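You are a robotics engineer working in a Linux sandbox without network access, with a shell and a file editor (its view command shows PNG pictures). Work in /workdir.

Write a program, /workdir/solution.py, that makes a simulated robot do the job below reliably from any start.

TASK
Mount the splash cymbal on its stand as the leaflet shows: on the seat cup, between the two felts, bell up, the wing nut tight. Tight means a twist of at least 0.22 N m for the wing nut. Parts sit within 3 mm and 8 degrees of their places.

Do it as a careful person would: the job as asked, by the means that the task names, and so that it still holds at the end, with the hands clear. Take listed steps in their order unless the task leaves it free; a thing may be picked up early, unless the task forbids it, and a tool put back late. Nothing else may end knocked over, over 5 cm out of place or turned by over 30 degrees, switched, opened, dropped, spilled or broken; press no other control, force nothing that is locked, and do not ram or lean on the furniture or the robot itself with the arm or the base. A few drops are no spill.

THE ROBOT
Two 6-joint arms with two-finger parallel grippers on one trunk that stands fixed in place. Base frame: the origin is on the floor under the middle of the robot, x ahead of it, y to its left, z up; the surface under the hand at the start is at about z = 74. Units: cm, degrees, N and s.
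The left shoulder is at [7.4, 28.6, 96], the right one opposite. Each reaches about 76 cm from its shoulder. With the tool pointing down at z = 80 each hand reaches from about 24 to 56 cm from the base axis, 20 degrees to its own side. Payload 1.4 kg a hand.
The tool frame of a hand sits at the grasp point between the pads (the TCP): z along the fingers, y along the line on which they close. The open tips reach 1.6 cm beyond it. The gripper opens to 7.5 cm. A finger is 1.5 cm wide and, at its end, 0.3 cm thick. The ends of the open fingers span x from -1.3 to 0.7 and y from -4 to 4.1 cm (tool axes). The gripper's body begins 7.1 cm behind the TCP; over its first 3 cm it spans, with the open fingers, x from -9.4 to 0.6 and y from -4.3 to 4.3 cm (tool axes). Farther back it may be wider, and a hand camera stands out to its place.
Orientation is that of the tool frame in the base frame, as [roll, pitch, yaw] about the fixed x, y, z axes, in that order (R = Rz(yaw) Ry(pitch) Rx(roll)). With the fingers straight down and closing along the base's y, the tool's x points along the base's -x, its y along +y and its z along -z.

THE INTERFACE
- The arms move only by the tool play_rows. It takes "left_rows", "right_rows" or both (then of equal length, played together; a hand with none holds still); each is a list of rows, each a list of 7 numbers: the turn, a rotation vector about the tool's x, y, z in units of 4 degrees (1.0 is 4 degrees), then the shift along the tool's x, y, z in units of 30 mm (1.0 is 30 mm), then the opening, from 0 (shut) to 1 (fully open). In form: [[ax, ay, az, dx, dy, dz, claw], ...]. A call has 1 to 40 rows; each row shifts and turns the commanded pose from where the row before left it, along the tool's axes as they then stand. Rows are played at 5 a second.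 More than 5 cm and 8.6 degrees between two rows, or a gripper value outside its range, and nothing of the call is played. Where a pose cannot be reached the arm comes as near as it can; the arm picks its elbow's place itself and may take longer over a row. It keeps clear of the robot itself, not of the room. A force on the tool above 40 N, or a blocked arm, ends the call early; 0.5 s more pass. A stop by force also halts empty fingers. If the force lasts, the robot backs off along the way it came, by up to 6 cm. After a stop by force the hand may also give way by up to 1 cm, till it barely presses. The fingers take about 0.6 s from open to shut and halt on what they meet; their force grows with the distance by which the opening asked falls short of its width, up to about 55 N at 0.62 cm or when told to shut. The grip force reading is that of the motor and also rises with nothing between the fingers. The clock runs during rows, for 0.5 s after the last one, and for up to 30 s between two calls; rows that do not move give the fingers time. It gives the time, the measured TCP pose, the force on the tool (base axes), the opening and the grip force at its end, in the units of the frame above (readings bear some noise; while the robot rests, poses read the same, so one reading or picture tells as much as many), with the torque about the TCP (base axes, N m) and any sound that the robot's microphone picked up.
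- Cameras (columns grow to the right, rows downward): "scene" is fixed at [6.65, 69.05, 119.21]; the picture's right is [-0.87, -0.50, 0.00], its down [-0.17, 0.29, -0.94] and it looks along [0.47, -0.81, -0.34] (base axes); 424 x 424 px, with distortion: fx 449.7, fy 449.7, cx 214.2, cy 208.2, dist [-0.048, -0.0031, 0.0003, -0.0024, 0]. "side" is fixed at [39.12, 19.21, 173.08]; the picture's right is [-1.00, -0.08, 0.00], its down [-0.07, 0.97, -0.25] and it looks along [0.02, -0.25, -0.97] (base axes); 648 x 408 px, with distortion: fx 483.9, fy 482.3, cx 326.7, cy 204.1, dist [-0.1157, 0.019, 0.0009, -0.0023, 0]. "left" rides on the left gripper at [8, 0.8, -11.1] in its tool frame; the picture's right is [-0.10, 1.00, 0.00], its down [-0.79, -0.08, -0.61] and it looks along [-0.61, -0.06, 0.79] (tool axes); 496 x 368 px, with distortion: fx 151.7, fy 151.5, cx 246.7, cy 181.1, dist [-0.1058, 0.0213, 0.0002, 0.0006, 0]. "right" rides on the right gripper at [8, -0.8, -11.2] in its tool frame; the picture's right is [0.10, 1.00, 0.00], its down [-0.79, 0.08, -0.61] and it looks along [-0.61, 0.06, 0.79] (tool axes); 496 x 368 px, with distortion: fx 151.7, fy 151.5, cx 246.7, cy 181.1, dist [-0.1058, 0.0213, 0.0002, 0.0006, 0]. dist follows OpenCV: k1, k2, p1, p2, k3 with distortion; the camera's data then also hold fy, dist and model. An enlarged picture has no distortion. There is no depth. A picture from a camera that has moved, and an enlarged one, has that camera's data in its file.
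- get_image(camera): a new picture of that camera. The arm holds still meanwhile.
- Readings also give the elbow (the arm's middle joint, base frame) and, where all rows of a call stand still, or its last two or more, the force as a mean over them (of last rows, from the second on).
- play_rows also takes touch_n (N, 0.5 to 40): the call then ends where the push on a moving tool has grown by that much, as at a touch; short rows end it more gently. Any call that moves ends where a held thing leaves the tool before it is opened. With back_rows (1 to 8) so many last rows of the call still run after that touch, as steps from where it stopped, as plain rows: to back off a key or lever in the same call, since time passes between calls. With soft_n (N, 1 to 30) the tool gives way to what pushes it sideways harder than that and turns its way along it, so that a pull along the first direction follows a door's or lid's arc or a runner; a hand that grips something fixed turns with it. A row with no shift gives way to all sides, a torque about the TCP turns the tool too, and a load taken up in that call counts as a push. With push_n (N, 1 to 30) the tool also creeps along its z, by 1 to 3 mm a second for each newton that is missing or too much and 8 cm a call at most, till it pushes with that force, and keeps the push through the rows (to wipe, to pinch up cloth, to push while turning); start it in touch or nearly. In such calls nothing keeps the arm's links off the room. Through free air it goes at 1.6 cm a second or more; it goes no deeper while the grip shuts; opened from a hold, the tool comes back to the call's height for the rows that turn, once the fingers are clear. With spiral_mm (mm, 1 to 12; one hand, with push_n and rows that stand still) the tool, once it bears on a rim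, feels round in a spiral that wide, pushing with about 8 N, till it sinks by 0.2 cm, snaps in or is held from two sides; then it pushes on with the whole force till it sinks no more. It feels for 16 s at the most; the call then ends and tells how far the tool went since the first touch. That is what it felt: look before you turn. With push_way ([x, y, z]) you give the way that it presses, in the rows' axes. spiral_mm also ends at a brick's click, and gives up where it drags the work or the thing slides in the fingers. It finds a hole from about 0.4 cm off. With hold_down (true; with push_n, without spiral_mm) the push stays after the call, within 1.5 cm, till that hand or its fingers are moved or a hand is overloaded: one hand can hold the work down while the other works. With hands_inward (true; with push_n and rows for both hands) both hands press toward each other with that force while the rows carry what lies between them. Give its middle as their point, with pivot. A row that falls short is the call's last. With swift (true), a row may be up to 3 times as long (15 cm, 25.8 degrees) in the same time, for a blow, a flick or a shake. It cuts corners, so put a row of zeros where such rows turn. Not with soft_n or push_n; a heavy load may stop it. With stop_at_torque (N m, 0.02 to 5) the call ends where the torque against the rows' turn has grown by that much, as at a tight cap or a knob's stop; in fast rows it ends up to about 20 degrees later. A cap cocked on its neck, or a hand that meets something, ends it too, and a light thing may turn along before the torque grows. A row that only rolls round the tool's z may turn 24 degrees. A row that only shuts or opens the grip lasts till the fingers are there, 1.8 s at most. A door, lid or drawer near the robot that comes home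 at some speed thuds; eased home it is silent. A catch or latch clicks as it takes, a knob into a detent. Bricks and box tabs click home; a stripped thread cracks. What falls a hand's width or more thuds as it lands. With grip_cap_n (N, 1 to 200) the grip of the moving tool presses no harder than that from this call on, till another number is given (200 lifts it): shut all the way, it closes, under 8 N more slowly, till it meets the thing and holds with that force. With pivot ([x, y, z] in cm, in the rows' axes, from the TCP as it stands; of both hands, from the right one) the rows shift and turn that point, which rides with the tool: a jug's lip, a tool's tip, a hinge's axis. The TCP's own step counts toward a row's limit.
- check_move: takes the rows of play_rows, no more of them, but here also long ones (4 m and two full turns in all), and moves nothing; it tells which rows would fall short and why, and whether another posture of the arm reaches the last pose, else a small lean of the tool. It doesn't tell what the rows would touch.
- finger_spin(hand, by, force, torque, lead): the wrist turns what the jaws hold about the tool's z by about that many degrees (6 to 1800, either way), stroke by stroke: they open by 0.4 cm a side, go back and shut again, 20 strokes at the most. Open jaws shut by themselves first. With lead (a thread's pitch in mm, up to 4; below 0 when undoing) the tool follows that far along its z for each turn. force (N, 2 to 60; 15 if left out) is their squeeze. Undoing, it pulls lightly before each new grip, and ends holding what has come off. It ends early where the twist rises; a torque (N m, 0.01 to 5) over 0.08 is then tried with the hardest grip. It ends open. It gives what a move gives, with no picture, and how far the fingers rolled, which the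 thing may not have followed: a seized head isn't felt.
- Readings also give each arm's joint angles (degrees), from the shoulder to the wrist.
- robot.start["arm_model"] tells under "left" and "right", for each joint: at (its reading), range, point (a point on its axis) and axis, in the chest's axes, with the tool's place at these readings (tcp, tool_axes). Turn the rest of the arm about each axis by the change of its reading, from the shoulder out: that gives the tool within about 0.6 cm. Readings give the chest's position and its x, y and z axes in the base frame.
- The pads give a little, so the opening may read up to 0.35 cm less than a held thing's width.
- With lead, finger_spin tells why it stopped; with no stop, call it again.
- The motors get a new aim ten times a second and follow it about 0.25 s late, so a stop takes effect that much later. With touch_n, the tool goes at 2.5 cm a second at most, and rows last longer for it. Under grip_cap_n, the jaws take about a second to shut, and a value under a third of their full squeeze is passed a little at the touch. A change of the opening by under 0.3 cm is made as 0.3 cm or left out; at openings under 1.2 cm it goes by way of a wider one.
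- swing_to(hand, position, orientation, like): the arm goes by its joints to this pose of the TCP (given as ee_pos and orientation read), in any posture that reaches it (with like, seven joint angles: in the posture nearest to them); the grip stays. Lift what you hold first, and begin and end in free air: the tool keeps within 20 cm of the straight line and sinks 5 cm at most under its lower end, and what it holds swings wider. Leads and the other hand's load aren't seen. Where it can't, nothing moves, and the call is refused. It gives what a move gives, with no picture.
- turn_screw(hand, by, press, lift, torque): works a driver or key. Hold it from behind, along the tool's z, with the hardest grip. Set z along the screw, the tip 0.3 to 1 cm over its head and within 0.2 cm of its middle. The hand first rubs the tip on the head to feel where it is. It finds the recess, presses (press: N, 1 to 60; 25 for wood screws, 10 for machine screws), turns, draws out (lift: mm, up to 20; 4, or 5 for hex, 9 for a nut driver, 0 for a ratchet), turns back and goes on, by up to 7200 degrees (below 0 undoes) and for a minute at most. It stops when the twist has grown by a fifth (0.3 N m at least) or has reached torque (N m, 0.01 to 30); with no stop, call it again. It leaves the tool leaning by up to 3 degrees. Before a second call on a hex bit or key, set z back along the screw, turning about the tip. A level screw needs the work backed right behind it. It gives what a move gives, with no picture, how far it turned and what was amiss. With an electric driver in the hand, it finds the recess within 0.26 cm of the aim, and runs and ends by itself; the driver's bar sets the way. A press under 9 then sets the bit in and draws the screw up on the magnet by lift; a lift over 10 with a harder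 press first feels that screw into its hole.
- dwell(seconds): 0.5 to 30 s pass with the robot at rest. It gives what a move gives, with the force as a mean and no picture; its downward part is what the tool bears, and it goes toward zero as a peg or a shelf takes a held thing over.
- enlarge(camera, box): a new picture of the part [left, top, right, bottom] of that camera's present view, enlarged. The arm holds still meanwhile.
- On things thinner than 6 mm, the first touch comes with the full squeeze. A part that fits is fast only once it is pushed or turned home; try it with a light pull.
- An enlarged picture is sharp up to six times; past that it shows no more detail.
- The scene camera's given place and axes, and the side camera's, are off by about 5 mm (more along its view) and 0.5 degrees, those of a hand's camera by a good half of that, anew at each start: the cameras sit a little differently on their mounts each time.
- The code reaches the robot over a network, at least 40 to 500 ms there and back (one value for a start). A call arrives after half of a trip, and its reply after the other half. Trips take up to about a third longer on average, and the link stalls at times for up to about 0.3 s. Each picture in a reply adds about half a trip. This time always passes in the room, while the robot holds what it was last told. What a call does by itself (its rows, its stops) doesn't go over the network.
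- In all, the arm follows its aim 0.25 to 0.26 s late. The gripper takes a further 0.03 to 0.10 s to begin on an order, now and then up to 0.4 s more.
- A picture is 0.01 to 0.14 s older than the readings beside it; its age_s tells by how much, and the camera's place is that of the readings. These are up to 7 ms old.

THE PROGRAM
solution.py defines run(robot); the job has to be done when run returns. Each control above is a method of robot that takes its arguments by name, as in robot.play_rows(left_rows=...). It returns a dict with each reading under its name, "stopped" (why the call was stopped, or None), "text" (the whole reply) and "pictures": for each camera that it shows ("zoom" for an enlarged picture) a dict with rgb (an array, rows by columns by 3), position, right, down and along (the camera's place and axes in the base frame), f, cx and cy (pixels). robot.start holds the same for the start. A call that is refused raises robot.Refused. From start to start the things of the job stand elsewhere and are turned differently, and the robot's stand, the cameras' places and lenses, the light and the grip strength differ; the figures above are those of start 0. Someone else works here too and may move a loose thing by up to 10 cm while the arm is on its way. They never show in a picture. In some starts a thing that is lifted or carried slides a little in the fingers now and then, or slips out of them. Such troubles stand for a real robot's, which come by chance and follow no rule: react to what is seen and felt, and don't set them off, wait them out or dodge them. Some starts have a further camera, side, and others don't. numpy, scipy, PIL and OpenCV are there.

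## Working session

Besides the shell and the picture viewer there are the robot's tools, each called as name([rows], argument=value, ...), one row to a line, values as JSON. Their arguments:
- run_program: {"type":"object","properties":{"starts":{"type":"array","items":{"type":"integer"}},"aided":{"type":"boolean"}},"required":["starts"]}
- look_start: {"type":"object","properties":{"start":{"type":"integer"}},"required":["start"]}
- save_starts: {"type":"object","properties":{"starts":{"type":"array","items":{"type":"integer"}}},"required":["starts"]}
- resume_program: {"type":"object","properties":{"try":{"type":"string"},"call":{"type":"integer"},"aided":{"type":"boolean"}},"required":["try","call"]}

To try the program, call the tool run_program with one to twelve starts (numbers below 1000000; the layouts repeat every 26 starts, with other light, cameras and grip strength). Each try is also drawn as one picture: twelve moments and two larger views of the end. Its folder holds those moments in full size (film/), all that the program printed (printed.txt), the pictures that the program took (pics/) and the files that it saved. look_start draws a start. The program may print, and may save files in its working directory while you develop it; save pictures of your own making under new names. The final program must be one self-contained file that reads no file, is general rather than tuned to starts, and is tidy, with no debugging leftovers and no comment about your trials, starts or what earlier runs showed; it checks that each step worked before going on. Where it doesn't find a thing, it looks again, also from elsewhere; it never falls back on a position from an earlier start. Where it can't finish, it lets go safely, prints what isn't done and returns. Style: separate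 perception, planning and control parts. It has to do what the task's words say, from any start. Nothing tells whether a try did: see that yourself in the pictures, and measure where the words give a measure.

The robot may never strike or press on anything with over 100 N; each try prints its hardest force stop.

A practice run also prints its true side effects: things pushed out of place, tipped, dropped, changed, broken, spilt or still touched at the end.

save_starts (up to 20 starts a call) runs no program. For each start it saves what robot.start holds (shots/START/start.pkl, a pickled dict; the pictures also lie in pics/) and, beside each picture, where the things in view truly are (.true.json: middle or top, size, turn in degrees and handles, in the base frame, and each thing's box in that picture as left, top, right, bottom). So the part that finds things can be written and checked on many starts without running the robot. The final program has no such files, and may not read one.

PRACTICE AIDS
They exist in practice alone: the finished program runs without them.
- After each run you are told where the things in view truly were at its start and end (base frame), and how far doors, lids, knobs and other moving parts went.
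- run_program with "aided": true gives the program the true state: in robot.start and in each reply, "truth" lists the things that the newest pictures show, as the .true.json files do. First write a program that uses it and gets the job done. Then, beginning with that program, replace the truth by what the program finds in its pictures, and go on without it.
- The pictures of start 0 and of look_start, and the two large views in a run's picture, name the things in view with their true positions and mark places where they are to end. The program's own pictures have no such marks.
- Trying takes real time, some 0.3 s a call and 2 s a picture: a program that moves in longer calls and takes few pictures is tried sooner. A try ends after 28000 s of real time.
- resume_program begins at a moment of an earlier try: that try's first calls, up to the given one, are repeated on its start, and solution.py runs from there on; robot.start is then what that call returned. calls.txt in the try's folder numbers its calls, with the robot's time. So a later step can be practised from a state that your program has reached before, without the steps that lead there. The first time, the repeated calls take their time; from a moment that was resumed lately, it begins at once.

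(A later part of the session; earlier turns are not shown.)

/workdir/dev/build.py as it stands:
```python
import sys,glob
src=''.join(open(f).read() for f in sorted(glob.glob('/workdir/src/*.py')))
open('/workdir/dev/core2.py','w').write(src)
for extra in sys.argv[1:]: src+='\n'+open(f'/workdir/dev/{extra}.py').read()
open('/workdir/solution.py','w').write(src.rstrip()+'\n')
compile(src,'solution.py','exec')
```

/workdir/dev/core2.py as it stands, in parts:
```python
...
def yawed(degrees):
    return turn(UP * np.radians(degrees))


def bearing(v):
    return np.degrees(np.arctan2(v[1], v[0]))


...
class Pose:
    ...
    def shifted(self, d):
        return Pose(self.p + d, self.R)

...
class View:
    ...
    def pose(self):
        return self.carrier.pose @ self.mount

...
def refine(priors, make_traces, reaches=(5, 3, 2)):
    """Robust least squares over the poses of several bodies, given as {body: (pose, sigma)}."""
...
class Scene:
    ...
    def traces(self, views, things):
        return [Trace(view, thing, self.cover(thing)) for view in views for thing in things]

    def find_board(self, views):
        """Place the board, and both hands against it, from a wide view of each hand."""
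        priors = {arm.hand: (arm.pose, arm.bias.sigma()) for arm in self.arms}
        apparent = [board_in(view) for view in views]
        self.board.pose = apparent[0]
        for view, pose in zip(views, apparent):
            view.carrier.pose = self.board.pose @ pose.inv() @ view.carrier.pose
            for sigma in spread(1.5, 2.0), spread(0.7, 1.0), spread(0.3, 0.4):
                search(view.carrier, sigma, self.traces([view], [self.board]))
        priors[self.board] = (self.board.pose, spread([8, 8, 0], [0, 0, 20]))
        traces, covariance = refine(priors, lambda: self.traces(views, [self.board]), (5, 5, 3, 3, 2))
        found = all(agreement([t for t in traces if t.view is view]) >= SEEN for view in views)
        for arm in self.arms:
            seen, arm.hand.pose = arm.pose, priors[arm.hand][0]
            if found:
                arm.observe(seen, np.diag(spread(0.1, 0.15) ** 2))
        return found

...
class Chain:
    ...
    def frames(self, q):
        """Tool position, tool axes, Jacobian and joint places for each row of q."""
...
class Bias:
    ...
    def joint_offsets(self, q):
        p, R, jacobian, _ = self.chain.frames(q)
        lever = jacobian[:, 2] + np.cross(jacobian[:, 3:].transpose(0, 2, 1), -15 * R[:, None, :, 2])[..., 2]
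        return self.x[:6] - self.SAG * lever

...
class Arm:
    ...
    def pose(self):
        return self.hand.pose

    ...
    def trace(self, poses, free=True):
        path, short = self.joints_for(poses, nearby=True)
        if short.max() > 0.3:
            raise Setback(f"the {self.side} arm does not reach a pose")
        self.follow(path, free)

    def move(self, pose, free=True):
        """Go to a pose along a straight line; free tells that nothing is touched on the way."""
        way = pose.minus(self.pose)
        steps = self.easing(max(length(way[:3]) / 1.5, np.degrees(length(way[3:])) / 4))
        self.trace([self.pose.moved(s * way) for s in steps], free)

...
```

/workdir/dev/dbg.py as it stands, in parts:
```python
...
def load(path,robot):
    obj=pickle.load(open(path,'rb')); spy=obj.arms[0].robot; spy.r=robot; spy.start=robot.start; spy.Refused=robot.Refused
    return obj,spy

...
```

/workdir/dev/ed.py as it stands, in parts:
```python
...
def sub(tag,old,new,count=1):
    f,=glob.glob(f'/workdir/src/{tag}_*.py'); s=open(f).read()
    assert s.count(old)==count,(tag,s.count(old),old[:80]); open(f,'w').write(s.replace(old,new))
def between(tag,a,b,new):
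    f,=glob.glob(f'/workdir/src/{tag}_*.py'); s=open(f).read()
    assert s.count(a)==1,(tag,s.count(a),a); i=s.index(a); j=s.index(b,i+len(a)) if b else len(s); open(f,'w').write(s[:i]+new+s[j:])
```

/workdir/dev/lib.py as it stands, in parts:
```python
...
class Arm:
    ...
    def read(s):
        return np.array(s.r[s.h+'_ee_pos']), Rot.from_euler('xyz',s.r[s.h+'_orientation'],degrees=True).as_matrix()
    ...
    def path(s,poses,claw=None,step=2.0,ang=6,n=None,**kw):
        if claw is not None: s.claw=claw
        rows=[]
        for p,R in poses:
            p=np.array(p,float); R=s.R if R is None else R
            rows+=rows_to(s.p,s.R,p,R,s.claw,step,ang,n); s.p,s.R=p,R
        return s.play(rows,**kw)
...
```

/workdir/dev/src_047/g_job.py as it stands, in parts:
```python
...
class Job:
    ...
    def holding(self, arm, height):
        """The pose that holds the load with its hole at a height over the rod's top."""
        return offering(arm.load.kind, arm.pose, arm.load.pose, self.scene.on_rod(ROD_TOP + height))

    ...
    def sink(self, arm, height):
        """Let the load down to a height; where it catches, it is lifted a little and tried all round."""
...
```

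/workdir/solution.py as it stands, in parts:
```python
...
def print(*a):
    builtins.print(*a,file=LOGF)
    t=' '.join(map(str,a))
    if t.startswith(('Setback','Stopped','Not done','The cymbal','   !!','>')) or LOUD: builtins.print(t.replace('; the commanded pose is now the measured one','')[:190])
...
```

run_program(starts=[78,86,87,88], aided=true)

```text
start 78: the program ran to its end; ended at 1355 s after 1219 calls; force stops 0; side effects: splash nut is still touched; picture: runs/051_start78/film.png
truly, at the start (base frame, cm): seat cup middle [40.5, -15.5, 76.7], turned -90.0 degrees; cymbal felt middle [50.0, -15.5, 75.5], turned -90.0 degrees; splash cymbal middle [45.0, 15.0, 80.4], turned -90.0 degrees; cymbal felt middle [47.8, -22.2, 75.5], turned -54.0 degrees; wing nut middle [40.0, -24.0, 76.1], turned -65.0 degrees; cymbal stand middle [45.0, -3.0, 83.3], turned -90.0 degrees; grey parts board middle [45.0, -3.0, 77.8], turned -90.0 degrees
truly, at the end (base frame, cm): seat cup middle [45.1, -3.0, 88.9], turned -114.0 degrees; cymbal felt middle [45.0, -3.1, 88.6], turned -115.0 degrees; splash cymbal middle [45.0, -3.1, 88.7], turned -105.0 degrees; cymbal felt middle [45.0, -3.1, 90.0], turned -35.0 degrees; wing nut middle [40.0, -24.2, 80.1], turned -65.0 degrees; cymbal stand middle [45.1, -3.0, 83.3], turned -90.0 degrees; grey parts board middle [45.0, -3.0, 77.8], turned -90.0 degrees; leaflet middle [72.9, 7.7, 87.3], turned -91.0 degrees
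> rub seat cup [-0.2  0.   0. ] {'s_peck': 0, 's_d': 1, 's_e': 0} [45.0, -3.0, 83.3] yaw-90.0 tilt0
> rub seat cup [-0.1  -0.17  0.  ] {'s_peck': 0, 's_d': 0, 's_e': 0} [45.0, -3.0, 83.3] yaw-90.0 tilt0
> rub seat cup [ 0.1  -0.17  0.  ] {'s_peck': 4, 's_d': 0, 's_e': 1} [45.0, -3.0, 83.3] yaw-90.0 tilt0
> {'s_peck': [2, 4, 0, 0, 0, 4], 's_d': [1, 99, 0, 1, 0, 0], 's_e': [1, 1, 0, 0, 0, 1]}
> rub felt [0.2 0.  0. ] {'s_peck': 1, 's_d': 0, 's_e': 0} [45.0, -3.0, 83.3] yaw-90.0 tilt0
> rub felt [0.1  0.17 0.  ] {'s_peck': 2, 's_d': 1, 's_e': 1} [45.0, -3.0, 83.3] yaw-90.0 tilt0
> rub felt [-0.1   0.17  0.  ] {'s_peck': 4, 's_d': 1, 's_e': 0} [45.0, -3.0, 83.3] yaw-90.0 tilt0
> rub felt [-0.2  0.   0. ] {'s_peck': 0, 's_d': 0, 's_e': 0} [45.0, -3.0, 83.3] yaw-90.0 tilt0
> rub felt [-0.1  -0.17  0.  ] {'s_peck': 0, 's_d': 0, 's_e': 0} [45.0, -3.0, 83.3] yaw-90.0 tilt0
> rub felt [ 0.1  -0.17  0.  ] {'s_peck': 0, 's_d': 1, 's_e': 1} [45.0, -3.0, 83.3] yaw-90.0 tilt0
> {'s_peck': [1, 2, 4, 0, 0, 0], 's_d': [0, 1, 1, 0, 0, 1], 's_e': [0, 1, 0, 0, 0, 1]}
> rub cymbal [0.2 0.  0. ] {'s_peck': 99, 's_d': 3, 's_e': 3} [45.1, -3.0, 83.3] yaw-90.0 tilt0
> rub cymbal [0.1  0.17 0.  ] {'s_peck': 99, 's_d': 0, 's_e': 0} [45.1, -3.0, 83.3] yaw-90.0 tilt0
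> rub cymbal [-0.1   0.17  0.  ] {'s_peck': 0, 's_d': 1, 's_e': 1} [45.1, -3.0, 83.3] yaw-90.0 tilt0
> rub cymbal [-0.2  0.   0. ] {'s_peck': 0, 's_d': 0, 's_e': 1} [45.1, -3.0, 83.3] yaw-90.0 tilt0
> rub cymbal [-0.1  -0.17  0.  ] {'s_peck': 0, 's_d': 0, 's_e': 0} [45.1, -3.0, 83.3] yaw-90.0 tilt0
> rub cymbal [ 0.1  -0.17  0.  ] {'s_peck': 99, 's_d': 3, 's_e': 1} [45.1, -3.0, 83.3] yaw-90.0 tilt0
> {'s_peck': [99, 99, 0, 0, 0, 99], 's_d': [3, 0, 1, 0, 0, 3], 's_e': [3, 0, 1, 1, 0, 1]}
> rub felt [0.2 0.  0. ] {'s_peck': 0, 's_d': 0, 's_e': 0} [45.1, -3.0, 83.3] yaw-90.0 tilt0
> rub felt [0.1  0.17 0.  ] {'s_peck': 0, 's_d': 0, 's_e': 0} [45.1, -3.0, 83.3] yaw-90.0 tilt0
> rub felt [-0.1   0.17  0.  ] {'s_peck': 0, 's_d': 0, 's_e': 2} [45.1, -3.0, 83.3] yaw-90.0 tilt0
> rub felt [-0.2  0.   0. ] {'s_peck': 0, 's_d': 0, 's_e': 0} [45.1, -3.0, 83.3] yaw-90.0 tilt0
> rub felt [-0.1  -0.17  0.  ] {'s_peck': 0, 's_d': 0, 's_e': 0} [45.1, -3.0, 83.3] yaw-90.0 tilt0
> rub felt [ 0.1  -0.17  0.  ] {'s_peck': 0, 's_d': 0, 's_e': 0} [45.1, -3.0, 83.3] yaw-90.0 tilt0
> {'s_peck': [0, 0, 0, 0, 0, 0], 's_d': [0, 0, 0, 0, 0, 0], 's_e': [0, 0, 2, 0, 0, 0]}
Stopped: over.
Not done: the wing nut is not mounted, the wing nut is not tight.

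start 86: the program ran to its end; ended at 1246 s after 1069 calls; force stops 0; side effects: splash nut is still touched; picture: runs/051_start86/film.png
truly, at the start (base frame, cm): seat cup middle [41.3, -10.6, 76.7], turned 149.0 degrees; cymbal felt middle [50.0, -10.5, 75.5], turned -90.0 degrees; splash cymbal middle [45.0, 20.0, 80.4], turned -90.0 degrees; cymbal felt middle [49.0, -19.0, 75.5], turned -90.0 degrees; wing nut middle [40.9, -21.1, 75.8], turned -122.0 degrees; cymbal stand middle [45.0, 2.0, 83.3], turned -90.0 degrees; grey parts board middle [45.0, 2.0, 77.8], turned -90.0 degrees
truly, at the end (base frame, cm): seat cup middle [45.1, 2.1, 88.9], turned 173.0 degrees; cymbal felt middle [45.0, 2.2, 88.6], turned -60.0 degrees; splash cymbal middle [45.0, 2.1, 88.7], turned -107.0 degrees; cymbal felt middle [45.1, 2.1, 90.0], turned -70.0 degrees; wing nut middle [42.5, -19.3, 79.8], turned 154.0 degrees; cymbal stand middle [45.1, 2.1, 83.3], turned -90.0 degrees; grey parts board middle [45.0, 2.0, 77.8], turned -90.0 degrees; leaflet middle [79.4, -2.7, 87.3], turned -100.0 degrees
.0, 2.0, 83.3] yaw-90.0 tilt0
> rub seat cup [-0.1   0.17  0.  ] {'s_peck': 0, 's_d': 99, 's_e': 0} [45.0, 2.0, 83.3] yaw-90.0 tilt0
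> rub seat cup [-0.2  0.   0. ] {'s_peck': 0, 's_d': 0, 's_e': 0} [45.0, 2.0, 83.3] yaw-90.0 tilt0
> rub seat cup [-0.1  -0.17  0.  ] {'s_peck': 0, 's_d': 0, 's_e': 0} [45.0, 2.0, 83.3] yaw-90.0 tilt0
> rub seat cup [ 0.1  -0.17  0.  ] {'s_peck': 0, 's_d': 0, 's_e': 0} [45.0, 2.0, 83.3] yaw-90.0 tilt0
> {'s_peck': [0, 2, 0, 0, 0, 0], 's_d': [1, 1, 99, 0, 0, 0], 's_e': [1, 1, 0, 0, 0, 0]}
> rub felt [0.2 0.  0. ] {'s_peck': 2, 's_d': 1, 's_e': 1} [45.0, 2.0, 83.3] yaw-90.0 tilt0
> rub felt [0.1  0.17 0.  ] {'s_peck': 0, 's_d': 0, 's_e': 0} [45.0, 2.0, 83.3] yaw-90.0 tilt0
> rub felt [-0.1   0.17  0.  ] {'s_peck': 0, 's_d': 0, 's_e': 0} [45.0, 2.0, 83.3] yaw-90.0 tilt0
> rub felt [-0.2  0.   0. ] {'s_peck': 0, 's_d': 1, 's_e': 0} [45.0, 2.0, 83.3] yaw-90.0 tilt0
> rub felt [-0.1  -0.17  0.  ] {'s_peck': 99, 's_d': 0, 's_e': 0} [45.0, 2.0, 83.3] yaw-90.0 tilt0
> rub felt [ 0.1  -0.17  0.  ] {'s_peck': 0, 's_d': 0, 's_e': 0} [45.0, 2.0, 83.3] yaw-90.0 tilt0
> {'s_peck': [2, 0, 0, 0, 99, 0], 's_d': [1, 0, 0, 1, 0, 0], 's_e': [1, 0, 0, 0, 0, 0]}
> rub cymbal [0.2 0.  0. ] {'s_peck': 5, 's_d': 3, 's_e': 1} [45.1, 2.0, 83.3] yaw-90.0 tilt0
> rub cymbal [0.1  0.17 0.  ] {'s_peck': 0, 's_d': 0, 's_e': 0} [45.1, 2.0, 83.3] yaw-90.0 tilt0
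> rub cymbal [-0.1   0.17  0.  ] {'s_peck': 4, 's_d': 0, 's_e': 1} [45.1, 2.0, 83.3] yaw-90.0 tilt0
> rub cymbal [-0.2  0.   0. ] {'s_peck': 0, 's_d': 0, 's_e': 0} [45.1, 2.0, 83.3] yaw-90.0 tilt0
> rub cymbal [-0.1  -0.17  0.  ] {'s_peck': 0, 's_d': 0, 's_e': 0} [45.1, 2.0, 83.3] yaw-90.0 tilt0
> rub cymbal [ 0.1  -0.17  0.  ] {'s_peck': 2, 's_d': 1, 's_e': 1} [45.1, 2.0, 83.3] yaw-90.0 tilt0
> {'s_peck': [5, 0, 4, 0, 0, 2], 's_d': [3, 0, 0, 0, 0, 1], 's_e': [1, 0, 1, 0, 0, 1]}
> rub felt [0.2 0.  0. ] {'s_peck': 2, 's_d': 0, 's_e': 1} [45.1, 2.0, 83.3] yaw-90.0 tilt0
> rub felt [0.1  0.17 0.  ] {'s_peck': 1, 's_d': 5, 's_e': 1} [45.1, 2.1, 83.3] yaw-90.0 tilt0
> rub felt [-0.1   0.17  0.  ] {'s_peck': 2, 's_d': 3, 's_e': 3} [45.1, 2.1, 83.3] yaw-90.0 tilt0
   !! 1017 ['stopped in row 5 (right hand): the held thing left the tool']
Setback: the felt left the fingers.
> lost felt at [45.47  2.05 93.21] w 2.2 from [ 49.37 -18.99  75.54] stand [45.42  1.98] now [45.0, 2.2, 88.6] yaw-60.0 tilt0 [45.1, 2.1, 90.0] yaw-70.0 tilt0
Stopped: over.
Not done: the wing nut is not mounted, the wing nut is not tight.

start 87: the program ran to its end; ended at 1335 s after 1113 calls; force stops 0; side effects: splash nut is still touched; picture: runs/051_start87/film.png
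truly, at the start (base frame, cm): seat cup middle [45.5, -10.5, 76.7], turned -90.0 degrees; cymbal felt middle [55.0, -10.5, 75.5], turned -90.0 degrees; splash cymbal middle [50.0, 20.0, 80.4], turned -90.0 degrees; cymbal felt middle [52.2, -18.7, 75.5], turned -63.0 degrees; wing nut middle [45.0, -19.0, 76.1], turned -65.0 degrees; cymbal stand middle [50.0, 2.0, 83.3], turned -90.0 degrees; grey parts board middle [50.0, 2.0, 77.8], turned -90.0 degrees
truly, at the end (base frame, cm): seat cup middle [50.2, 2.0, 88.9], turned -84.0 degrees; cymbal felt middle [50.1, 2.0, 88.6], turned -78.0 degrees; splash cymbal middle [50.1, 2.0, 88.7], turned -78.0 degrees; cymbal felt middle [50.2, 2.0, 90.0], turned -38.0 degrees; wing nut middle [45.2, -19.1, 80.4], turned -65.0 degrees; cymbal stand middle [50.1, 2.0, 83.3], turned -90.0 degrees; grey parts board middle [50.0, 2.0, 77.8], turned -90.0 degrees; leaflet middle [77.6, -10.6, 87.3], turned -100.0 degrees
.0, 83.3] yaw-90.0 tilt0
> rub seat cup [-0.2  0.   0. ] {'s_peck': 0, 's_d': 0, 's_e': 0} [50.0, 2.0, 83.3] yaw-90.0 tilt0
> rub seat cup [-0.1  -0.17  0.  ] {'s_peck': 0, 's_d': 0, 's_e': 0} [50.0, 2.0, 83.3] yaw-90.0 tilt0
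> rub seat cup [ 0.1  -0.17  0.  ] {'s_peck': 0, 's_d': 0, 's_e': 0} [50.0, 2.0, 83.3] yaw-90.0 tilt0
> {'s_peck': [1, 99, 0, 0, 0, 0], 's_d': [1, 1, 0, 0, 0, 0], 's_e': [1, 1, 0, 0, 0, 0]}
> rub felt [0.2 0.  0. ] {'s_peck': 1, 's_d': 1, 's_e': 0} [50.0, 2.0, 83.3] yaw-90.0 tilt0
> rub felt [0.1  0.17 0.  ] {'s_peck': 2, 's_d': 0, 's_e': 1} [50.0, 2.0, 83.3] yaw-90.0 tilt0
> rub felt [-0.1   0.17  0.  ] {'s_peck': 0, 's_d': 0, 's_e': 0} [50.1, 2.0, 83.3] yaw-90.0 tilt0
> rub felt [-0.2  0.   0. ] {'s_peck': 0, 's_d': 0, 's_e': 0} [50.1, 2.0, 83.3] yaw-90.0 tilt0
> rub felt [-0.1  -0.17  0.  ] {'s_peck': 0, 's_d': 0, 's_e': 0} [50.1, 2.0, 83.3] yaw-90.0 tilt0
> rub felt [ 0.1  -0.17  0.  ] {'s_peck': 0, 's_d': 0, 's_e': 0} [50.1, 2.0, 83.3] yaw-90.0 tilt0
> {'s_peck': [1, 2, 0, 0, 0, 0], 's_d': [1, 0, 0, 0, 0, 0], 's_e': [0, 1, 0, 0, 0, 0]}
> rub cymbal [0.2 0.  0. ] {'s_peck': 0, 's_d': 1, 's_e': 0} [50.1, 2.0, 83.3] yaw-90.0 tilt0
> rub cymbal [0.1  0.17 0.  ] {'s_peck': 0, 's_d': 0, 's_e': 1} [50.1, 2.0, 83.3] yaw-90.0 tilt0
> rub cymbal [-0.1   0.17  0.  ] {'s_peck': 1, 's_d': 1, 's_e': 0} [50.1, 2.0, 83.3] yaw-90.0 tilt0
> rub cymbal [-0.2  0.   0. ] {'s_peck': 0, 's_d': 0, 's_e': 0} [50.1, 2.0, 83.3] yaw-90.0 tilt0
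> rub cymbal [-0.1  -0.17  0.  ] {'s_peck': 99, 's_d': 0, 's_e': 1} [50.1, 2.0, 83.3] yaw-90.0 tilt0
> rub cymbal [ 0.1  -0.17  0.  ] {'s_peck': 0, 's_d': 0, 's_e': 1} [50.1, 2.0, 83.3] yaw-90.0 tilt0
> {'s_peck': [0, 0, 1, 0, 99, 0], 's_d': [1, 0, 1, 0, 0, 0], 's_e': [0, 1, 0, 0, 1, 1]}
> rub felt [0.2 0.  0. ] {'s_peck': 0, 's_d': 0, 's_e': 0} [50.1, 2.0, 83.3] yaw-90.0 tilt0
> rub felt [0.1  0.17 0.  ] {'s_peck': 0, 's_d': 0, 's_e': 1} [50.1, 2.0, 83.3] yaw-90.0 tilt0
> rub felt [-0.1   0.17  0.  ] {'s_peck': 0, 's_d': 0, 's_e': 0} [50.1, 2.0, 83.3] yaw-90.0 tilt0
> rub felt [-0.2  0.   0. ] {'s_peck': 0, 's_d': 0, 's_e': 0} [50.1, 2.0, 83.3] yaw-90.0 tilt0
> rub felt [-0.1  -0.17  0.  ] {'s_peck': 0, 's_d': 0, 's_e': 0} [50.1, 2.0, 83.3] yaw-90.0 tilt0
> rub felt [ 0.1  -0.17  0.  ] {'s_peck': 0, 's_d': 1, 's_e': 1} [50.1, 2.0, 83.3] yaw-90.0 tilt0
> {'s_peck': [0, 0, 0, 0, 0, 0], 's_d': [0, 0, 0, 0, 0, 1], 's_e': [0, 1, 0, 0, 0, 1]}
Stopped: over.
Not done: the wing nut is not mounted, the wing nut is not tight.

start 88: the program ran to its end; ended at 1511 s after 1006 calls; force stops 0; side effects: splash nut is still touched; picture: runs/051_start88/film.png
truly, at the start (base frame, cm): seat cup middle [40.5, -15.5, 76.7], turned -90.0 degrees; cymbal felt middle [50.0, -15.5, 75.5], turned -90.0 degrees; splash cymbal middle [45.0, 15.0, 80.4], turned -90.0 degrees; cymbal felt middle [49.0, -24.0, 75.5], turned -90.0 degrees; wing nut middle [40.5, -23.4, 75.8], turned 112.0 degrees; cymbal stand middle [45.0, -3.0, 83.3], turned -90.0 degrees; grey parts board middle [45.0, -3.0, 77.8], turned -90.0 degrees
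truly, at the end (base frame, cm): seat cup middle [45.1, -3.0, 88.9], turned -84.0 degrees; cymbal felt middle [45.1, -3.0, 88.6], turned -73.0 degrees; splash cymbal middle [45.0, -3.1, 88.7], turned -108.0 degrees; cymbal felt middle [45.1, -3.0, 90.0], turned -72.0 degrees; wing nut middle [42.6, -24.4, 80.1], turned 148.0 degrees; cymbal stand middle [45.1, -3.0, 83.3], turned -90.0 degrees; grey parts board middle [45.0, -3.0, 77.8], turned -90.0 degrees; leaflet middle [78.8, 6.5, 87.3], turned -89.0 degrees
> rub seat cup [0.2 0.  0. ] {'s_peck': 99, 's_d': 1, 's_e': 1} [45.0, -3.0, 83.3] yaw-90.0 tilt0
> rub seat cup [0.1  0.17 0.  ] {'s_peck': 99, 's_d': 1, 's_e': 0} [45.0, -3.0, 83.3] yaw-90.0 tilt0
> rub seat cup [-0.1   0.17  0.  ] {'s_peck': 0, 's_d': 0, 's_e': 0} [45.0, -3.0, 83.3] yaw-90.0 tilt0
> rub seat cup [-0.2  0.   0. ] {'s_peck': 0, 's_d': 0, 's_e': 0} [45.0, -3.0, 83.3] yaw-90.0 tilt0
> rub seat cup [-0.1  -0.17  0.  ] {'s_peck': 0, 's_d': 0, 's_e': 0} [45.0, -3.0, 83.3] yaw-90.0 tilt0
> rub seat cup [ 0.1  -0.17  0.  ] {'s_peck': 0, 's_d': 1, 's_e': 0} [45.0, -3.0, 83.3] yaw-90.0 tilt0
> {'s_peck': [99, 99, 0, 0, 0, 0], 's_d': [1, 1, 0, 0, 0, 1], 's_e': [1, 0, 0, 0, 0, 0]}
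   !! 270 ['heard: thud', 'stopped in row 14 (right hand): the held thing left the tool']
Setback: the felt left the fingers.
> lost felt at [ 50.42 -15.8   97.62] w 1.89 from [ 50.43 -15.71  75.53] stand [45.49 -3.2 ] now [50.3, -15.4, 75.5] yaw-87.0 tilt0 [49.0, -24.0, 75.5] yaw-90.0 tilt0
> rub cymbal [0.2 0.  0. ] {'s_peck': 2, 's_d': 3, 's_e': 0} [45.0, -3.0, 83.3] yaw-90.0 tilt0
> rub cymbal [0.1  0.17 0.  ] {'s_peck': 0, 's_d': 0, 's_e': 0} [45.0, -3.0, 83.3] yaw-90.0 tilt0
> rub cymbal [-0.1   0.17  0.  ] {'s_peck': 1, 's_d': 1, 's_e': 1} [45.0, -3.0, 83.3] yaw-90.0 tilt0
> rub cymbal [-0.2  0.   0. ] {'s_peck': 1, 's_d': 1, 's_e': 0} [45.0, -3.0, 83.3] yaw-90.0 tilt0
> rub cymbal [-0.1  -0.17  0.  ] {'s_peck': 0, 's_d': 1, 's_e': 0} [45.0, -3.0, 83.3] yaw-90.0 tilt0
> rub cymbal [ 0.1  -0.17  0.  ] {'s_peck': 2, 's_d': 1, 's_e': 1} [45.0, -3.0, 83.3] yaw-90.0 tilt0
> {'s_peck': [2, 0, 1, 1, 0, 2], 's_d': [3, 0, 1, 1, 1, 1], 's_e': [0, 0, 1, 0, 0, 1]}
> rub felt [0.2 0.  0. ] {'s_peck': 0, 's_d': 0, 's_e': 0} [45.0, -3.0, 83.3] yaw-90.0 tilt0
> rub felt [0.1  0.17 0.  ] {'s_peck': 0, 's_d': 0, 's_e': 0} [45.0, -3.0, 83.3] yaw-90.0 tilt0
> rub felt [-0.1   0.17  0.  ] {'s_peck': 0, 's_d': 3, 's_e': 0} [45.1, -3.0, 83.3] yaw-90.0 tilt0
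> rub felt [-0.2  0.   0. ] {'s_peck': 0, 's_d': 0, 's_e': 0} [45.1, -3.0, 83.3] yaw-90.0 tilt0
> rub felt [-0.1  -0.17  0.  ] {'s_peck': 0, 's_d': 0, 's_e': 0} [45.1, -3.0, 83.3] yaw-90.0 tilt0
> rub felt [ 0.1  -0.17  0.  ] {'s_peck': 0, 's_d': 0, 's_e': 0} [45.1, -3.0, 83.3] yaw-90.0 tilt0
> {'s_peck': [0, 0, 0, 0, 0, 0], 's_d': [0, 0, 3, 0, 0, 0], 's_e': [0, 0, 0, 0, 0, 0]}
Stopped: over.
Not done: the wing nut is not mounted, the wing nut is not tight.
```

```bash
cd /workdir; python3 - <<'EOF'
import sys; sys.path.insert(0,'dev')
from ed import *
between('g','    def sink(self','    def check_seat','''    def sink(self, arm, height):
        """Let the load down to a height; where it catches, it is rubbed to and fro till it drops in."""
        goal, slant = self.holding(arm, height), bearing(arm.load.pose.R[:, 2])
        arm.move(goal, free=False)
        for angle in 0, 90, 45, 135, 20, 110:
            if arm.pose.p[2] - goal.p[2] < 0.5:
                break
            sweep = np.outer(0.85 * np.sin(np.linspace(0, 2 * np.pi, 17)[1:]), yawed(slant + angle)[:, 0])
            arm.trace([goal.shifted(aside) for aside in sweep], free=False)
        return arm.pose.p[2] - goal.p[2] < 0.5

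''')
EOF
cat dev/ed.py; sed -n '/def lower/,/def check_seat/p' src/g_job.py
```

```text
import glob
def sub(tag,old,new,count=1):
    f,=glob.glob(f'/workdir/src/{tag}_*.py'); s=open(f).read()
    assert s.count(old)==count,(tag,s.count(old),old[:80]); open(f,'w').write(s.replace(old,new))
def between(tag,a,b,new):
    f,=glob.glob(f'/workdir/src/{tag}_*.py'); s=open(f).read()
    assert s.count(a)==1,(tag,s.count(a),a); i=s.index(a); j=s.index(b,i+len(a)) if b else len(s); open(f,'w').write(s[:i]+new+s[j:])
    def lower(self, arm):
        """Let the load down the rod in steps; tells whether it got all the way."""
        depth = arm.load.kind.depth
        if not all(self.sink(arm, height) for height in np.linspace(0.1, -depth, int(depth / 0.7) + 2)):
            return False
        miss = self.measure(arm)
        return length(miss[:2]) < 0.35 and miss[2] < 0.7 - depth

    def sink(self, arm, height):
        """Let the load down to a height; where it catches, it is rubbed to and fro till it drops in."""
        goal, slant = self.holding(arm, height), bearing(arm.load.pose.R[:, 2])
        arm.move(goal, free=False)
        for angle in 0, 90, 45, 135, 20, 110:
            if arm.pose.p[2] - goal.p[2] < 0.5:
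                break
            sweep = np.outer(0.85 * np.sin(np.linspace(0, 2 * np.pi, 17)[1:]), yawed(slant + angle)[:, 0])
            arm.trace([goal.shifted(aside) for aside in sweep], free=False)
        return arm.pose.p[2] - goal.p[2] < 0.5

    def check_seat(self, part, arms):
```

```bash
cd /workdir; python3 dev/build.py; python3 -m pyflakes solution.py 2>&1 | head; python3 - <<'EOF'
import ast,re,collections
src=open('/workdir/solution.py').read(); t=ast.parse(src)
words=collections.Counter(re.findall(r'[A-Za-z_]\w*',re.sub(r'""".*?"""','',re.sub(r'#.*','',src),flags=re.S)))
print('once:',[w for w,c in words.items() if c==1 and any(isinstance(n,(ast.FunctionDef,ast.ClassDef)) and n.name==w or isinstance(n,ast.Name) and isinstance(n.ctx,ast.Store) and n.id==w or isinstance(n,ast.Attribute) and isinstance(n.ctx,ast.Store) and n.attr==w or isinstance(n,ast.alias) and n.name==w for n in ast.walk(t))])
for f in ast.walk(t):
    if isinstance(f,ast.FunctionDef):
        st={n.id for n in ast.walk(f) if isinstance(n,ast.Name) and isinstance(n.ctx,ast.Store)}|{a.arg for a in f.args.args}
        ld={n.id for n in ast.walk(f) if isinstance(n,ast.Name) and isinstance(n.ctx,ast.Load)}
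        u=st-ld-{'_','self'}
        if u: print(f.name,u)
EOF
awk 'length>120' solution.py; wc solution.py
```

```text
python3.13: No module named pyflakes
once: ['numpy', '__matmul__', 'run']
hides {'eye'}
find_board {'covariance'}
joint_offsets {'p'}
 1830 10556 86846 solution.py
```

```bash
cd /workdir; python3 - <<'EOF'
import sys; sys.path.insert(0,'dev')
from ed import *
sub('d','traces, covariance = refine(priors, lambda: self.traces(views, [self.board])','traces, _ = refine(priors, lambda: self.traces(views, [self.board])')
sub('f','p, R, jacobian, _ = self.chain.frames(q)\n        lever','_, R, jacobian, _ = self.chain.frames(q)\n        lever')
EOF
python3 dev/build.py dbg; cp -r src dev/src_052
```

```text
(no output)
```

run_program(starts=[104,105,106,107,108,109,110,111,112,113,114,116], aided=true)

```text
start 104: the program ran to its end; ended at 926 s after 677 calls; force stops 0; side effects: none; picture: runs/052_start104/film.png
truly, at the start (base frame, cm): seat cup middle [40.5, -15.5, 76.7], turned -90.0 degrees; cymbal felt middle [50.0, -15.5, 75.5], turned -90.0 degrees; splash cymbal middle [45.0, 15.0, 80.4], turned -90.0 degrees; cymbal felt middle [47.8, -22.2, 75.5], turned -54.0 degrees; wing nut middle [40.0, -24.0, 76.1], turned -65.0 degrees; cymbal stand middle [45.0, -3.0, 83.3], turned -90.0 degrees; grey parts board middle [45.0, -3.0, 77.8], turned -90.0 degrees
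truly, at the end (base frame, cm): seat cup middle [45.2, -3.0, 88.9], turned -81.0 degrees; cymbal felt middle [45.3, -3.0, 88.6], turned -77.0 degrees; splash cymbal middle [45.3, -3.0, 88.7], turned -112.0 degrees; cymbal felt middle [45.3, -3.0, 90.0], turned -39.0 degrees; wing nut middle [45.1, -3.0, 91.9], turned -42.0 degrees; label feeder middle [45.6, 64.0, 77.7], turned -90.0 degrees; cymbal stand middle [45.1, -3.0, 83.3], turned -91.0 degrees
   !! 115 ['heard: thud', 'stopped in row 6 (left hand): the held thing left the tool']
Setback: the cymbal left the fingers.
> lost cymbal at [44.01  6.58 98.77] w 0.0 from [45.74 14.89 80.36] stand [45.33 -3.31] now [47.2, 8.9, 80.3] yaw-84.0 tilt40
Setback: the cymbal cannot be gripped.
   !! 205 ['stopped in row 7 (right hand): the held thing left the tool']
Setback: the felt left the fingers.
> lost felt at [ 47.87 -22.73  79.67] w 1.41 from [ 47.94 -22.47  75.52] stand [45.37 -3.23] now [45.0, -3.1, 88.6] yaw-76.0 tilt0 [47.8, -22.4, 75.5] yaw-58.0 tilt0
The cymbal is mounted.

start 105: the program ran to its end; ended at 963 s after 697 calls; force stops 0; side effects: none; picture: runs/052_start105/film.png
truly, at the start (base frame, cm): seat cup middle [45.5, -15.5, 76.7], turned -90.0 degrees; cymbal felt middle [55.1, -17.3, 75.5], turned 28.0 degrees; splash cymbal middle [50.0, 15.0, 80.4], turned -90.0 degrees; cymbal felt middle [54.0, -24.0, 75.5], turned -90.0 degrees; wing nut middle [45.0, -24.0, 76.1], turned -65.0 degrees; cymbal stand middle [50.0, -3.0, 83.3], turned -90.0 degrees; grey parts board middle [50.0, -3.0, 77.8], turned -90.0 degrees
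truly, at the end (base frame, cm): seat cup middle [50.3, -2.9, 88.9], turned -81.0 degrees; cymbal felt middle [50.3, -2.9, 88.6], turned 24.0 degrees; splash cymbal middle [50.4, -2.9, 88.7], turned -67.0 degrees; cymbal felt middle [50.4, -2.9, 90.0], turned -70.0 degrees; wing nut middle [50.2, -2.9, 91.9], turned -44.0 degrees; address label middle [46.3, 64.0, 81.5], turned -90.0 degrees; label feeder middle [50.6, 64.0, 77.7], turned -90.0 degrees
   !! 185 ['heard: thud', 'stopped in row 10 (right hand): the held thing left the tool']
Setback: the felt left the fingers.
> lost felt at [ 55.57 -24.07  93.95] w 1.78 from [ 54.96 -24.08  75.52] stand [50.69 -3.03] now [50.1, -3.0, 88.6] yaw25.0 tilt0 [55.4, -23.8, 75.5] yaw-91.0 tilt0
   !! 263 ['stopped in row 7 (right hand): the held thing left the tool']
Setback: the wing nut left the fingers.
> lost wing nut at [ 46.12 -24.31  80.51] w 2.92 from [ 45.9  -24.21  76.05] stand [50.62 -3.2 ] now [44.9, -23.5, 76.1] yaw-68.0 tilt0
The cymbal is mounted.

start 106: the program ran to its end; ended at 944 s after 638 calls; force stops 0; side effects: none; picture: runs/052_start106/film.png
truly, at the start (base frame, cm): seat cup middle [45.5, -10.5, 76.7], turned -90.0 degrees; cymbal felt middle [55.3, -8.7, 75.5], turned 7.0 degrees; splash cymbal middle [50.0, 20.0, 80.4], turned -90.0 degrees; cymbal felt middle [52.5, -18.6, 75.5], turned 59.0 degrees; wing nut middle [45.0, -19.0, 76.1], turned -65.0 degrees; cymbal stand middle [50.0, 2.0, 83.3], turned -90.0 degrees; grey parts board middle [50.0, 2.0, 77.8], turned -90.0 degrees
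truly, at the end (base frame, cm): seat cup middle [50.0, 1.9, 88.9], turned -28.0 degrees; cymbal felt middle [50.0, 1.8, 90.0], turned -49.0 degrees; splash cymbal middle [50.1, 1.9, 88.7], turned -99.0 degrees; cymbal felt middle [50.0, 1.9, 88.6], turned 80.0 degrees; wing nut middle [50.0, 2.0, 91.9], turned -41.0 degrees; address label middle [46.3, 69.0, 81.5], turned -90.0 degrees
Setback: the seat cup is not where it was.
The cymbal is mounted.

start 107: the program ran to its end; ended at 1019 s after 684 calls; force stops 0; side effects: none; picture: runs/052_start107/film.png
truly, at the start (base frame, cm): seat cup middle [41.7, -10.3, 76.7], turned -16.0 degrees; cymbal felt middle [50.0, -10.5, 75.5], turned -90.0 degrees; splash cymbal middle [45.0, 20.0, 80.4], turned -90.0 degrees; cymbal felt middle [49.0, -19.0, 75.5], turned -90.0 degrees; wing nut middle [40.0, -19.0, 76.1], turned -65.0 degrees; cymbal stand middle [45.0, 2.0, 83.3], turned -90.0 degrees; grey parts board middle [45.0, 2.0, 77.8], turned -90.0 degrees
truly, at the end (base frame, cm): seat cup middle [45.2, 1.8, 88.9], turned -5.0 degrees; cymbal felt middle [45.2, 1.7, 88.6], turned -92.0 degrees; splash cymbal middle [45.2, 1.7, 88.7], turned -100.0 degrees; cymbal felt middle [45.2, 1.7, 90.0], turned -70.0 degrees; wing nut middle [45.2, 1.8, 91.9], turned -35.0 degrees; label feeder middle [45.6, 69.0, 77.7], turned -90.0 degrees; cymbal stand middle [45.2, 1.8, 83.3], turned -91.0 degrees; grey parts board middle [45.1, 1.9, 77.8], turned -90.0 degrees
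   !! 184 ['heard: thud', 'stopped in row 11 (right hand): the held thing left the tool']
Setback: the felt left the fingers.
> lost felt at [ 50.47 -18.55  96.37] w 1.6 from [ 50.26 -18.4   75.54] stand [45.5   2.41] now [45.1, 1.9, 88.6] yaw-91.0 tilt0 [50.4, -18.8, 75.5] yaw-90.0 tilt0
   !! 208 ['heard: thud', 'stopped in row 14 (right hand): the held thing left the tool']
Setback: the felt left the fingers.
> lost felt at [ 51.56 -18.5   97.47] w 2.01 from [ 51.54 -18.24  75.54] stand [45.47  2.39] now [45.1, 1.9, 88.6] yaw-91.0 tilt0 [50.9, -18.7, 75.5] yaw-89.0 tilt0
The cymbal is mounted.

start 108: the program ran to its end; ended at 926 s after 696 calls; force stops 0; side effects: none; picture: runs/052_start108/film.png
truly, at the start (base frame, cm): seat cup middle [39.7, -7.1, 76.7], turned -104.0 degrees; cymbal felt middle [50.0, -5.5, 75.5], turned -90.0 degrees; splash cymbal middle [45.0, 25.0, 80.4], turned -90.0 degrees; cymbal felt middle [47.3, -12.1, 75.5], turned 96.0 degrees; wing nut middle [40.0, -14.0, 76.1], turned -65.0 degrees; cymbal stand middle [45.0, 7.0, 83.3], turned -90.0 degrees; grey parts board middle [45.0, 7.0, 77.8], turned -90.0 degrees
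truly, at the end (base frame, cm): seat cup middle [45.1, 7.0, 88.9], turned -94.0 degrees; cymbal felt middle [45.1, 7.0, 88.6], turned -76.0 degrees; splash cymbal middle [45.2, 6.9, 88.7], turned -114.0 degrees; cymbal felt middle [45.1, 6.9, 90.0], turned 115.0 degrees; wing nut middle [45.1, 7.0, 91.9], turned -42.0 degrees; cymbal stand middle [45.1, 7.0, 83.3], turned -91.0 degrees; grey parts board middle [45.0, 7.0, 77.8], turned -90.0 degrees; address label middle [41.3, 74.0, 81.5], turned -90.0 degrees
   !! 72 ['heard: thud', 'stopped in row 8 (right hand): the held thing left the tool']
Setback: the felt left the fingers.
> lost felt at [51.97 -5.94 91.35] w 2.09 from [50.75 -6.27 75.52] stand [45.62  6.16] now [51.5, -4.8, 75.5] yaw-86.0 tilt0 [47.3, -12.1, 75.5] yaw96.0 tilt0
Setback: the felt is not on its seat.
The cymbal is mounted.

start 109: the program ran to its end; ended at 960 s after 619 calls; force stops 0; side effects: none; picture: runs/052_start109/film.png
truly, at the start (base frame, cm): seat cup middle [35.5, -5.5, 76.7], turned -90.0 degrees; cymbal felt middle [45.0, -5.5, 75.5], turned -90.0 degrees; splash cymbal middle [40.0, 25.0, 80.4], turned -90.0 degrees; cymbal felt middle [42.5, -11.6, 75.5], turned -135.0 degrees; wing nut middle [35.0, -14.0, 76.1], turned -65.0 degrees; cymbal stand middle [40.0, 7.0, 83.3], turned -90.0 degrees; grey parts board middle [40.0, 7.0, 77.8], turned -90.0 degrees; leaflet middle [69.8, 8.9, 87.3], turned -87.0 degrees
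truly, at the end (base frame, cm): seat cup middle [40.1, 6.9, 88.9], turned -83.0 degrees; cymbal felt middle [40.2, 6.9, 88.6], turned -74.0 degrees; splash cymbal middle [40.2, 6.8, 88.7], turned -119.0 degrees; cymbal felt middle [40.2, 6.8, 90.0], turned -119.0 degrees; wing nut middle [40.1, 7.0, 91.9], turned -24.0 degrees; cymbal stand middle [40.1, 7.0, 83.3], turned -91.0 degrees; grey parts board middle [40.1, 7.0, 77.8], turned -90.0 degrees; address label middle [36.3, 74.0, 81.5], turned -90.0 degrees
The cymbal is mounted.

start 110: the program ran to its end; ended at 893 s after 658 calls; force stops 0; side effects: none; picture: runs/052_start110/film.png
truly, at the start (base frame, cm): seat cup middle [37.0, -6.3, 76.7], turned -19.0 degrees; cymbal felt middle [45.0, -5.5, 75.5], turned -90.0 degrees; splash cymbal middle [40.0, 25.0, 80.4], turned -90.0 degrees; cymbal felt middle [42.6, -15.4, 75.5], turned 73.0 degrees; wing nut middle [35.0, -14.0, 76.1], turned -65.0 degrees; cymbal stand middle [40.0, 7.0, 83.3], turned -90.0 degrees; grey parts board middle [40.0, 7.0, 77.8], turned -90.0 degrees; leaflet middle [73.0, -0.6, 87.3], turned -91.0 degrees
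truly, at the end (base frame, cm): seat cup middle [40.1, 6.9, 88.9], turned -10.0 degrees; cymbal felt middle [40.1, 7.0, 88.6], turned -72.0 degrees; splash cymbal middle [40.1, 6.9, 88.7], turned -119.0 degrees; cymbal felt middle [40.1, 6.9, 90.0], turned 101.0 degrees; wing nut middle [40.1, 6.9, 91.9], turned -29.0 degrees; cymbal stand middle [40.1, 6.9, 83.3], turned -91.0 degrees; grey parts board middle [40.0, 7.0, 77.8], turned -90.0 degrees; address label middle [36.3, 74.0, 81.5], turned -90.0 degrees
Setback: the felt is not where it was.
The cymbal is mounted.

start 111: the program ran to its end; ended at 959 s after 661 calls; force stops 0; side effects: none; picture: runs/052_start111/film.png
truly, at the start (base frame, cm): seat cup middle [41.4, -6.7, 76.7], turned 14.0 degrees; cymbal felt middle [50.0, -5.5, 75.5], turned -90.0 degrees; splash cymbal middle [45.0, 25.0, 80.4], turned -90.0 degrees; cymbal felt middle [50.8, -12.1, 75.5], turned -4.0 degrees; wing nut middle [40.0, -14.0, 76.1], turned -65.0 degrees; cymbal stand middle [45.0, 7.0, 83.3], turned -90.0 degrees; grey parts board middle [45.0, 7.0, 77.8], turned -90.0 degrees
truly, at the end (base frame, cm): seat cup middle [45.2, 6.9, 88.9], turned 22.0 degrees; cymbal felt middle [45.2, 6.8, 88.6], turned -101.0 degrees; splash cymbal middle [45.2, 6.8, 88.7], turned -106.0 degrees; cymbal felt middle [45.3, 6.8, 90.0], turned 9.0 degrees; wing nut middle [45.2, 6.9, 91.9], turned -37.0 degrees; cymbal stand middle [45.2, 6.9, 83.3], turned -91.0 degrees; grey parts board middle [45.1, 7.0, 77.8], turned -90.0 degrees
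   !! 222 ['stopped in row 6 (right hand): the held thing left the tool']
Setback: the wing nut left the fingers.
> lost wing nut at [ 40.67 -13.82  80.42] w 1.57 from [ 40.45 -13.83  76.04] stand [45.54  7.  ] now [39.7, -13.6, 76.1] yaw-65.0 tilt0
The cymbal is mounted.

start 112: the program ran to its end; ended at 1082 s after 727 calls; force stops 0; side effects: none; picture: runs/052_start112/film.png
truly, at the start (base frame, cm): seat cup middle [41.3, -10.6, 76.7], turned 149.0 degrees; cymbal felt middle [50.0, -10.5, 75.5], turned -90.0 degrees; splash cymbal middle [45.0, 20.0, 80.4], turned -90.0 degrees; cymbal felt middle [49.0, -19.0, 75.5], turned -90.0 degrees; wing nut middle [40.9, -21.1, 75.8], turned -122.0 degrees; cymbal stand middle [45.0, 2.0, 83.3], turned -90.0 degrees; grey parts board middle [45.0, 2.0, 77.8], turned -90.0 degrees
truly, at the end (base frame, cm): seat cup middle [45.2, 1.8, 88.9], turned 153.0 degrees; cymbal felt middle [45.3, 1.7, 88.6], turned -69.0 degrees; splash cymbal middle [45.3, 1.7, 88.7], turned -101.0 degrees; cymbal felt middle [45.3, 1.7, 90.0], turned -63.0 degrees; wing nut middle [45.2, 1.8, 91.9], turned 139.0 degrees; address label middle [41.3, 69.0, 81.5], turned -90.0 degrees; label feeder middle [45.6, 69.0, 77.7], turned -90.0 degrees
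   !! 224 ['stopped in row 6 (right hand): the held thing left the tool']
Setback: the wing nut left the fingers.
> lost wing nut at [ 41.39 -20.39  78.99] w 0.0 from [ 41.64 -21.07  75.33] stand [45.46  1.93] now [41.0, -20.6, 75.8] yaw-131.0 tilt90
   !! 250 ['stopped in row 7 (right hand): the held thing left the tool']
Setback: the wing nut left the fingers.
> lost wing nut at [ 41.32 -20.2   78.84] w 0.0 from [ 41.35 -20.6   75.83] stand [45.5   1.93] now [39.7, -21.0, 75.8] yaw-136.0 tilt125
   !! 286 ['stopped in row 14 (right hand): the held thing left the tool']
Setback: the wing nut left the fingers.
> lost wing nut at [ 43.49 -18.41  80.45] w 0.0 from [ 40.07 -20.97  75.76] stand [45.49  1.92] now [45.4, -17.1, 76.1] yaw167.0 tilt0
The cymbal is mounted.

start 113: the program ran to its end; ended at 942 s after 659 calls; force stops 0; side effects: none; picture: runs/052_start113/film.png
truly, at the start (base frame, cm): seat cup middle [45.5, -10.5, 76.7], turned -90.0 degrees; cymbal felt middle [55.0, -10.5, 75.5], turned -90.0 degrees; splash cymbal middle [50.0, 20.0, 80.4], turned -90.0 degrees; cymbal felt middle [52.2, -18.7, 75.5], turned -63.0 degrees; wing nut middle [45.0, -19.0, 76.1], turned -65.0 degrees; cymbal stand middle [50.0, 2.0, 83.3], turned -90.0 degrees; grey parts board middle [50.0, 2.0, 77.8], turned -90.0 degrees
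truly, at the end (base frame, cm): seat cup middle [50.2, 1.8, 88.9], turned -85.0 degrees; cymbal felt middle [50.2, 1.7, 88.6], turned -73.0 degrees; splash cymbal middle [50.3, 1.7, 88.7], turned -76.0 degrees; cymbal felt middle [50.2, 1.7, 90.0], turned -37.0 degrees; wing nut middle [50.2, 1.8, 91.9], turned -48.0 degrees; address label middle [46.3, 69.0, 81.5], turned -90.0 degrees
The cymbal is mounted.

start 114: the program ran to its end; ended at 1073 s after 641 calls; force stops 0; side effects: none; picture: runs/052_start114/film.png
truly, at the start (base frame, cm): seat cup middle [40.5, -15.5, 76.7], turned -90.0 degrees; cymbal felt middle [50.0, -15.5, 75.5], turned -90.0 degrees; splash cymbal middle [45.0, 15.0, 80.4], turned -90.0 degrees; cymbal felt middle [49.0, -24.0, 75.5], turned -90.0 degrees; wing nut middle [40.5, -23.4, 75.8], turned 112.0 degrees; cymbal stand middle [45.0, -3.0, 83.3], turned -90.0 degrees; grey parts board middle [45.0, -3.0, 77.8], turned -90.0 degrees
truly, at the end (base frame, cm): seat cup middle [45.1, -3.0, 88.9], turned -81.0 degrees; cymbal felt middle [45.1, -3.1, 88.6], turned -69.0 degrees; splash cymbal middle [45.2, -3.0, 88.7], turned -102.0 degrees; cymbal felt middle [45.1, -3.0, 90.0], turned -68.0 degrees; wing nut middle [45.1, -3.0, 91.9], turned 136.0 degrees; address label middle [41.3, 64.0, 81.5], turned -90.0 degrees; label feeder middle [45.6, 64.0, 77.7], turned -90.0 degrees; cymbal stand middle [45.1, -3.0, 83.3], turned -91.0 degrees
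The cymbal is mounted.

start 116: the program ran to its end; ended at 1080 s after 698 calls; force stops 0; side effects: none; picture: runs/052_start116/film.png
truly, at the start (base frame, cm): seat cup middle [40.5, -5.5, 76.7], turned -90.0 degrees; cymbal felt middle [50.3, -7.1, 75.5], turned -150.0 degrees; splash cymbal middle [45.0, 25.0, 80.4], turned -90.0 degrees; cymbal felt middle [49.0, -14.0, 75.5], turned -90.0 degrees; wing nut middle [42.8, -15.2, 75.8], turned -29.0 degrees; cymbal stand middle [45.0, 7.0, 83.3], turned -90.0 degrees; grey parts board middle [45.0, 7.0, 77.8], turned -90.0 degrees
truly, at the end (base frame, cm): seat cup middle [45.2, 6.9, 88.9], turned -88.0 degrees; cymbal felt middle [45.2, 6.9, 88.6], turned -138.0 degrees; splash cymbal middle [45.2, 6.8, 88.7], turned -112.0 degrees; cymbal felt middle [45.2, 6.9, 90.0], turned -64.0 degrees; wing nut middle [45.2, 7.0, 91.9], turned 155.0 degrees; cymbal stand middle [45.2, 7.0, 83.3], turned -91.0 degrees; grey parts board middle [45.1, 7.0, 77.8], turned -90.0 degrees
Setback: the seat cup is not where it was.
Setback: the wing nut is not where it was.
The cymbal is mounted.
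```

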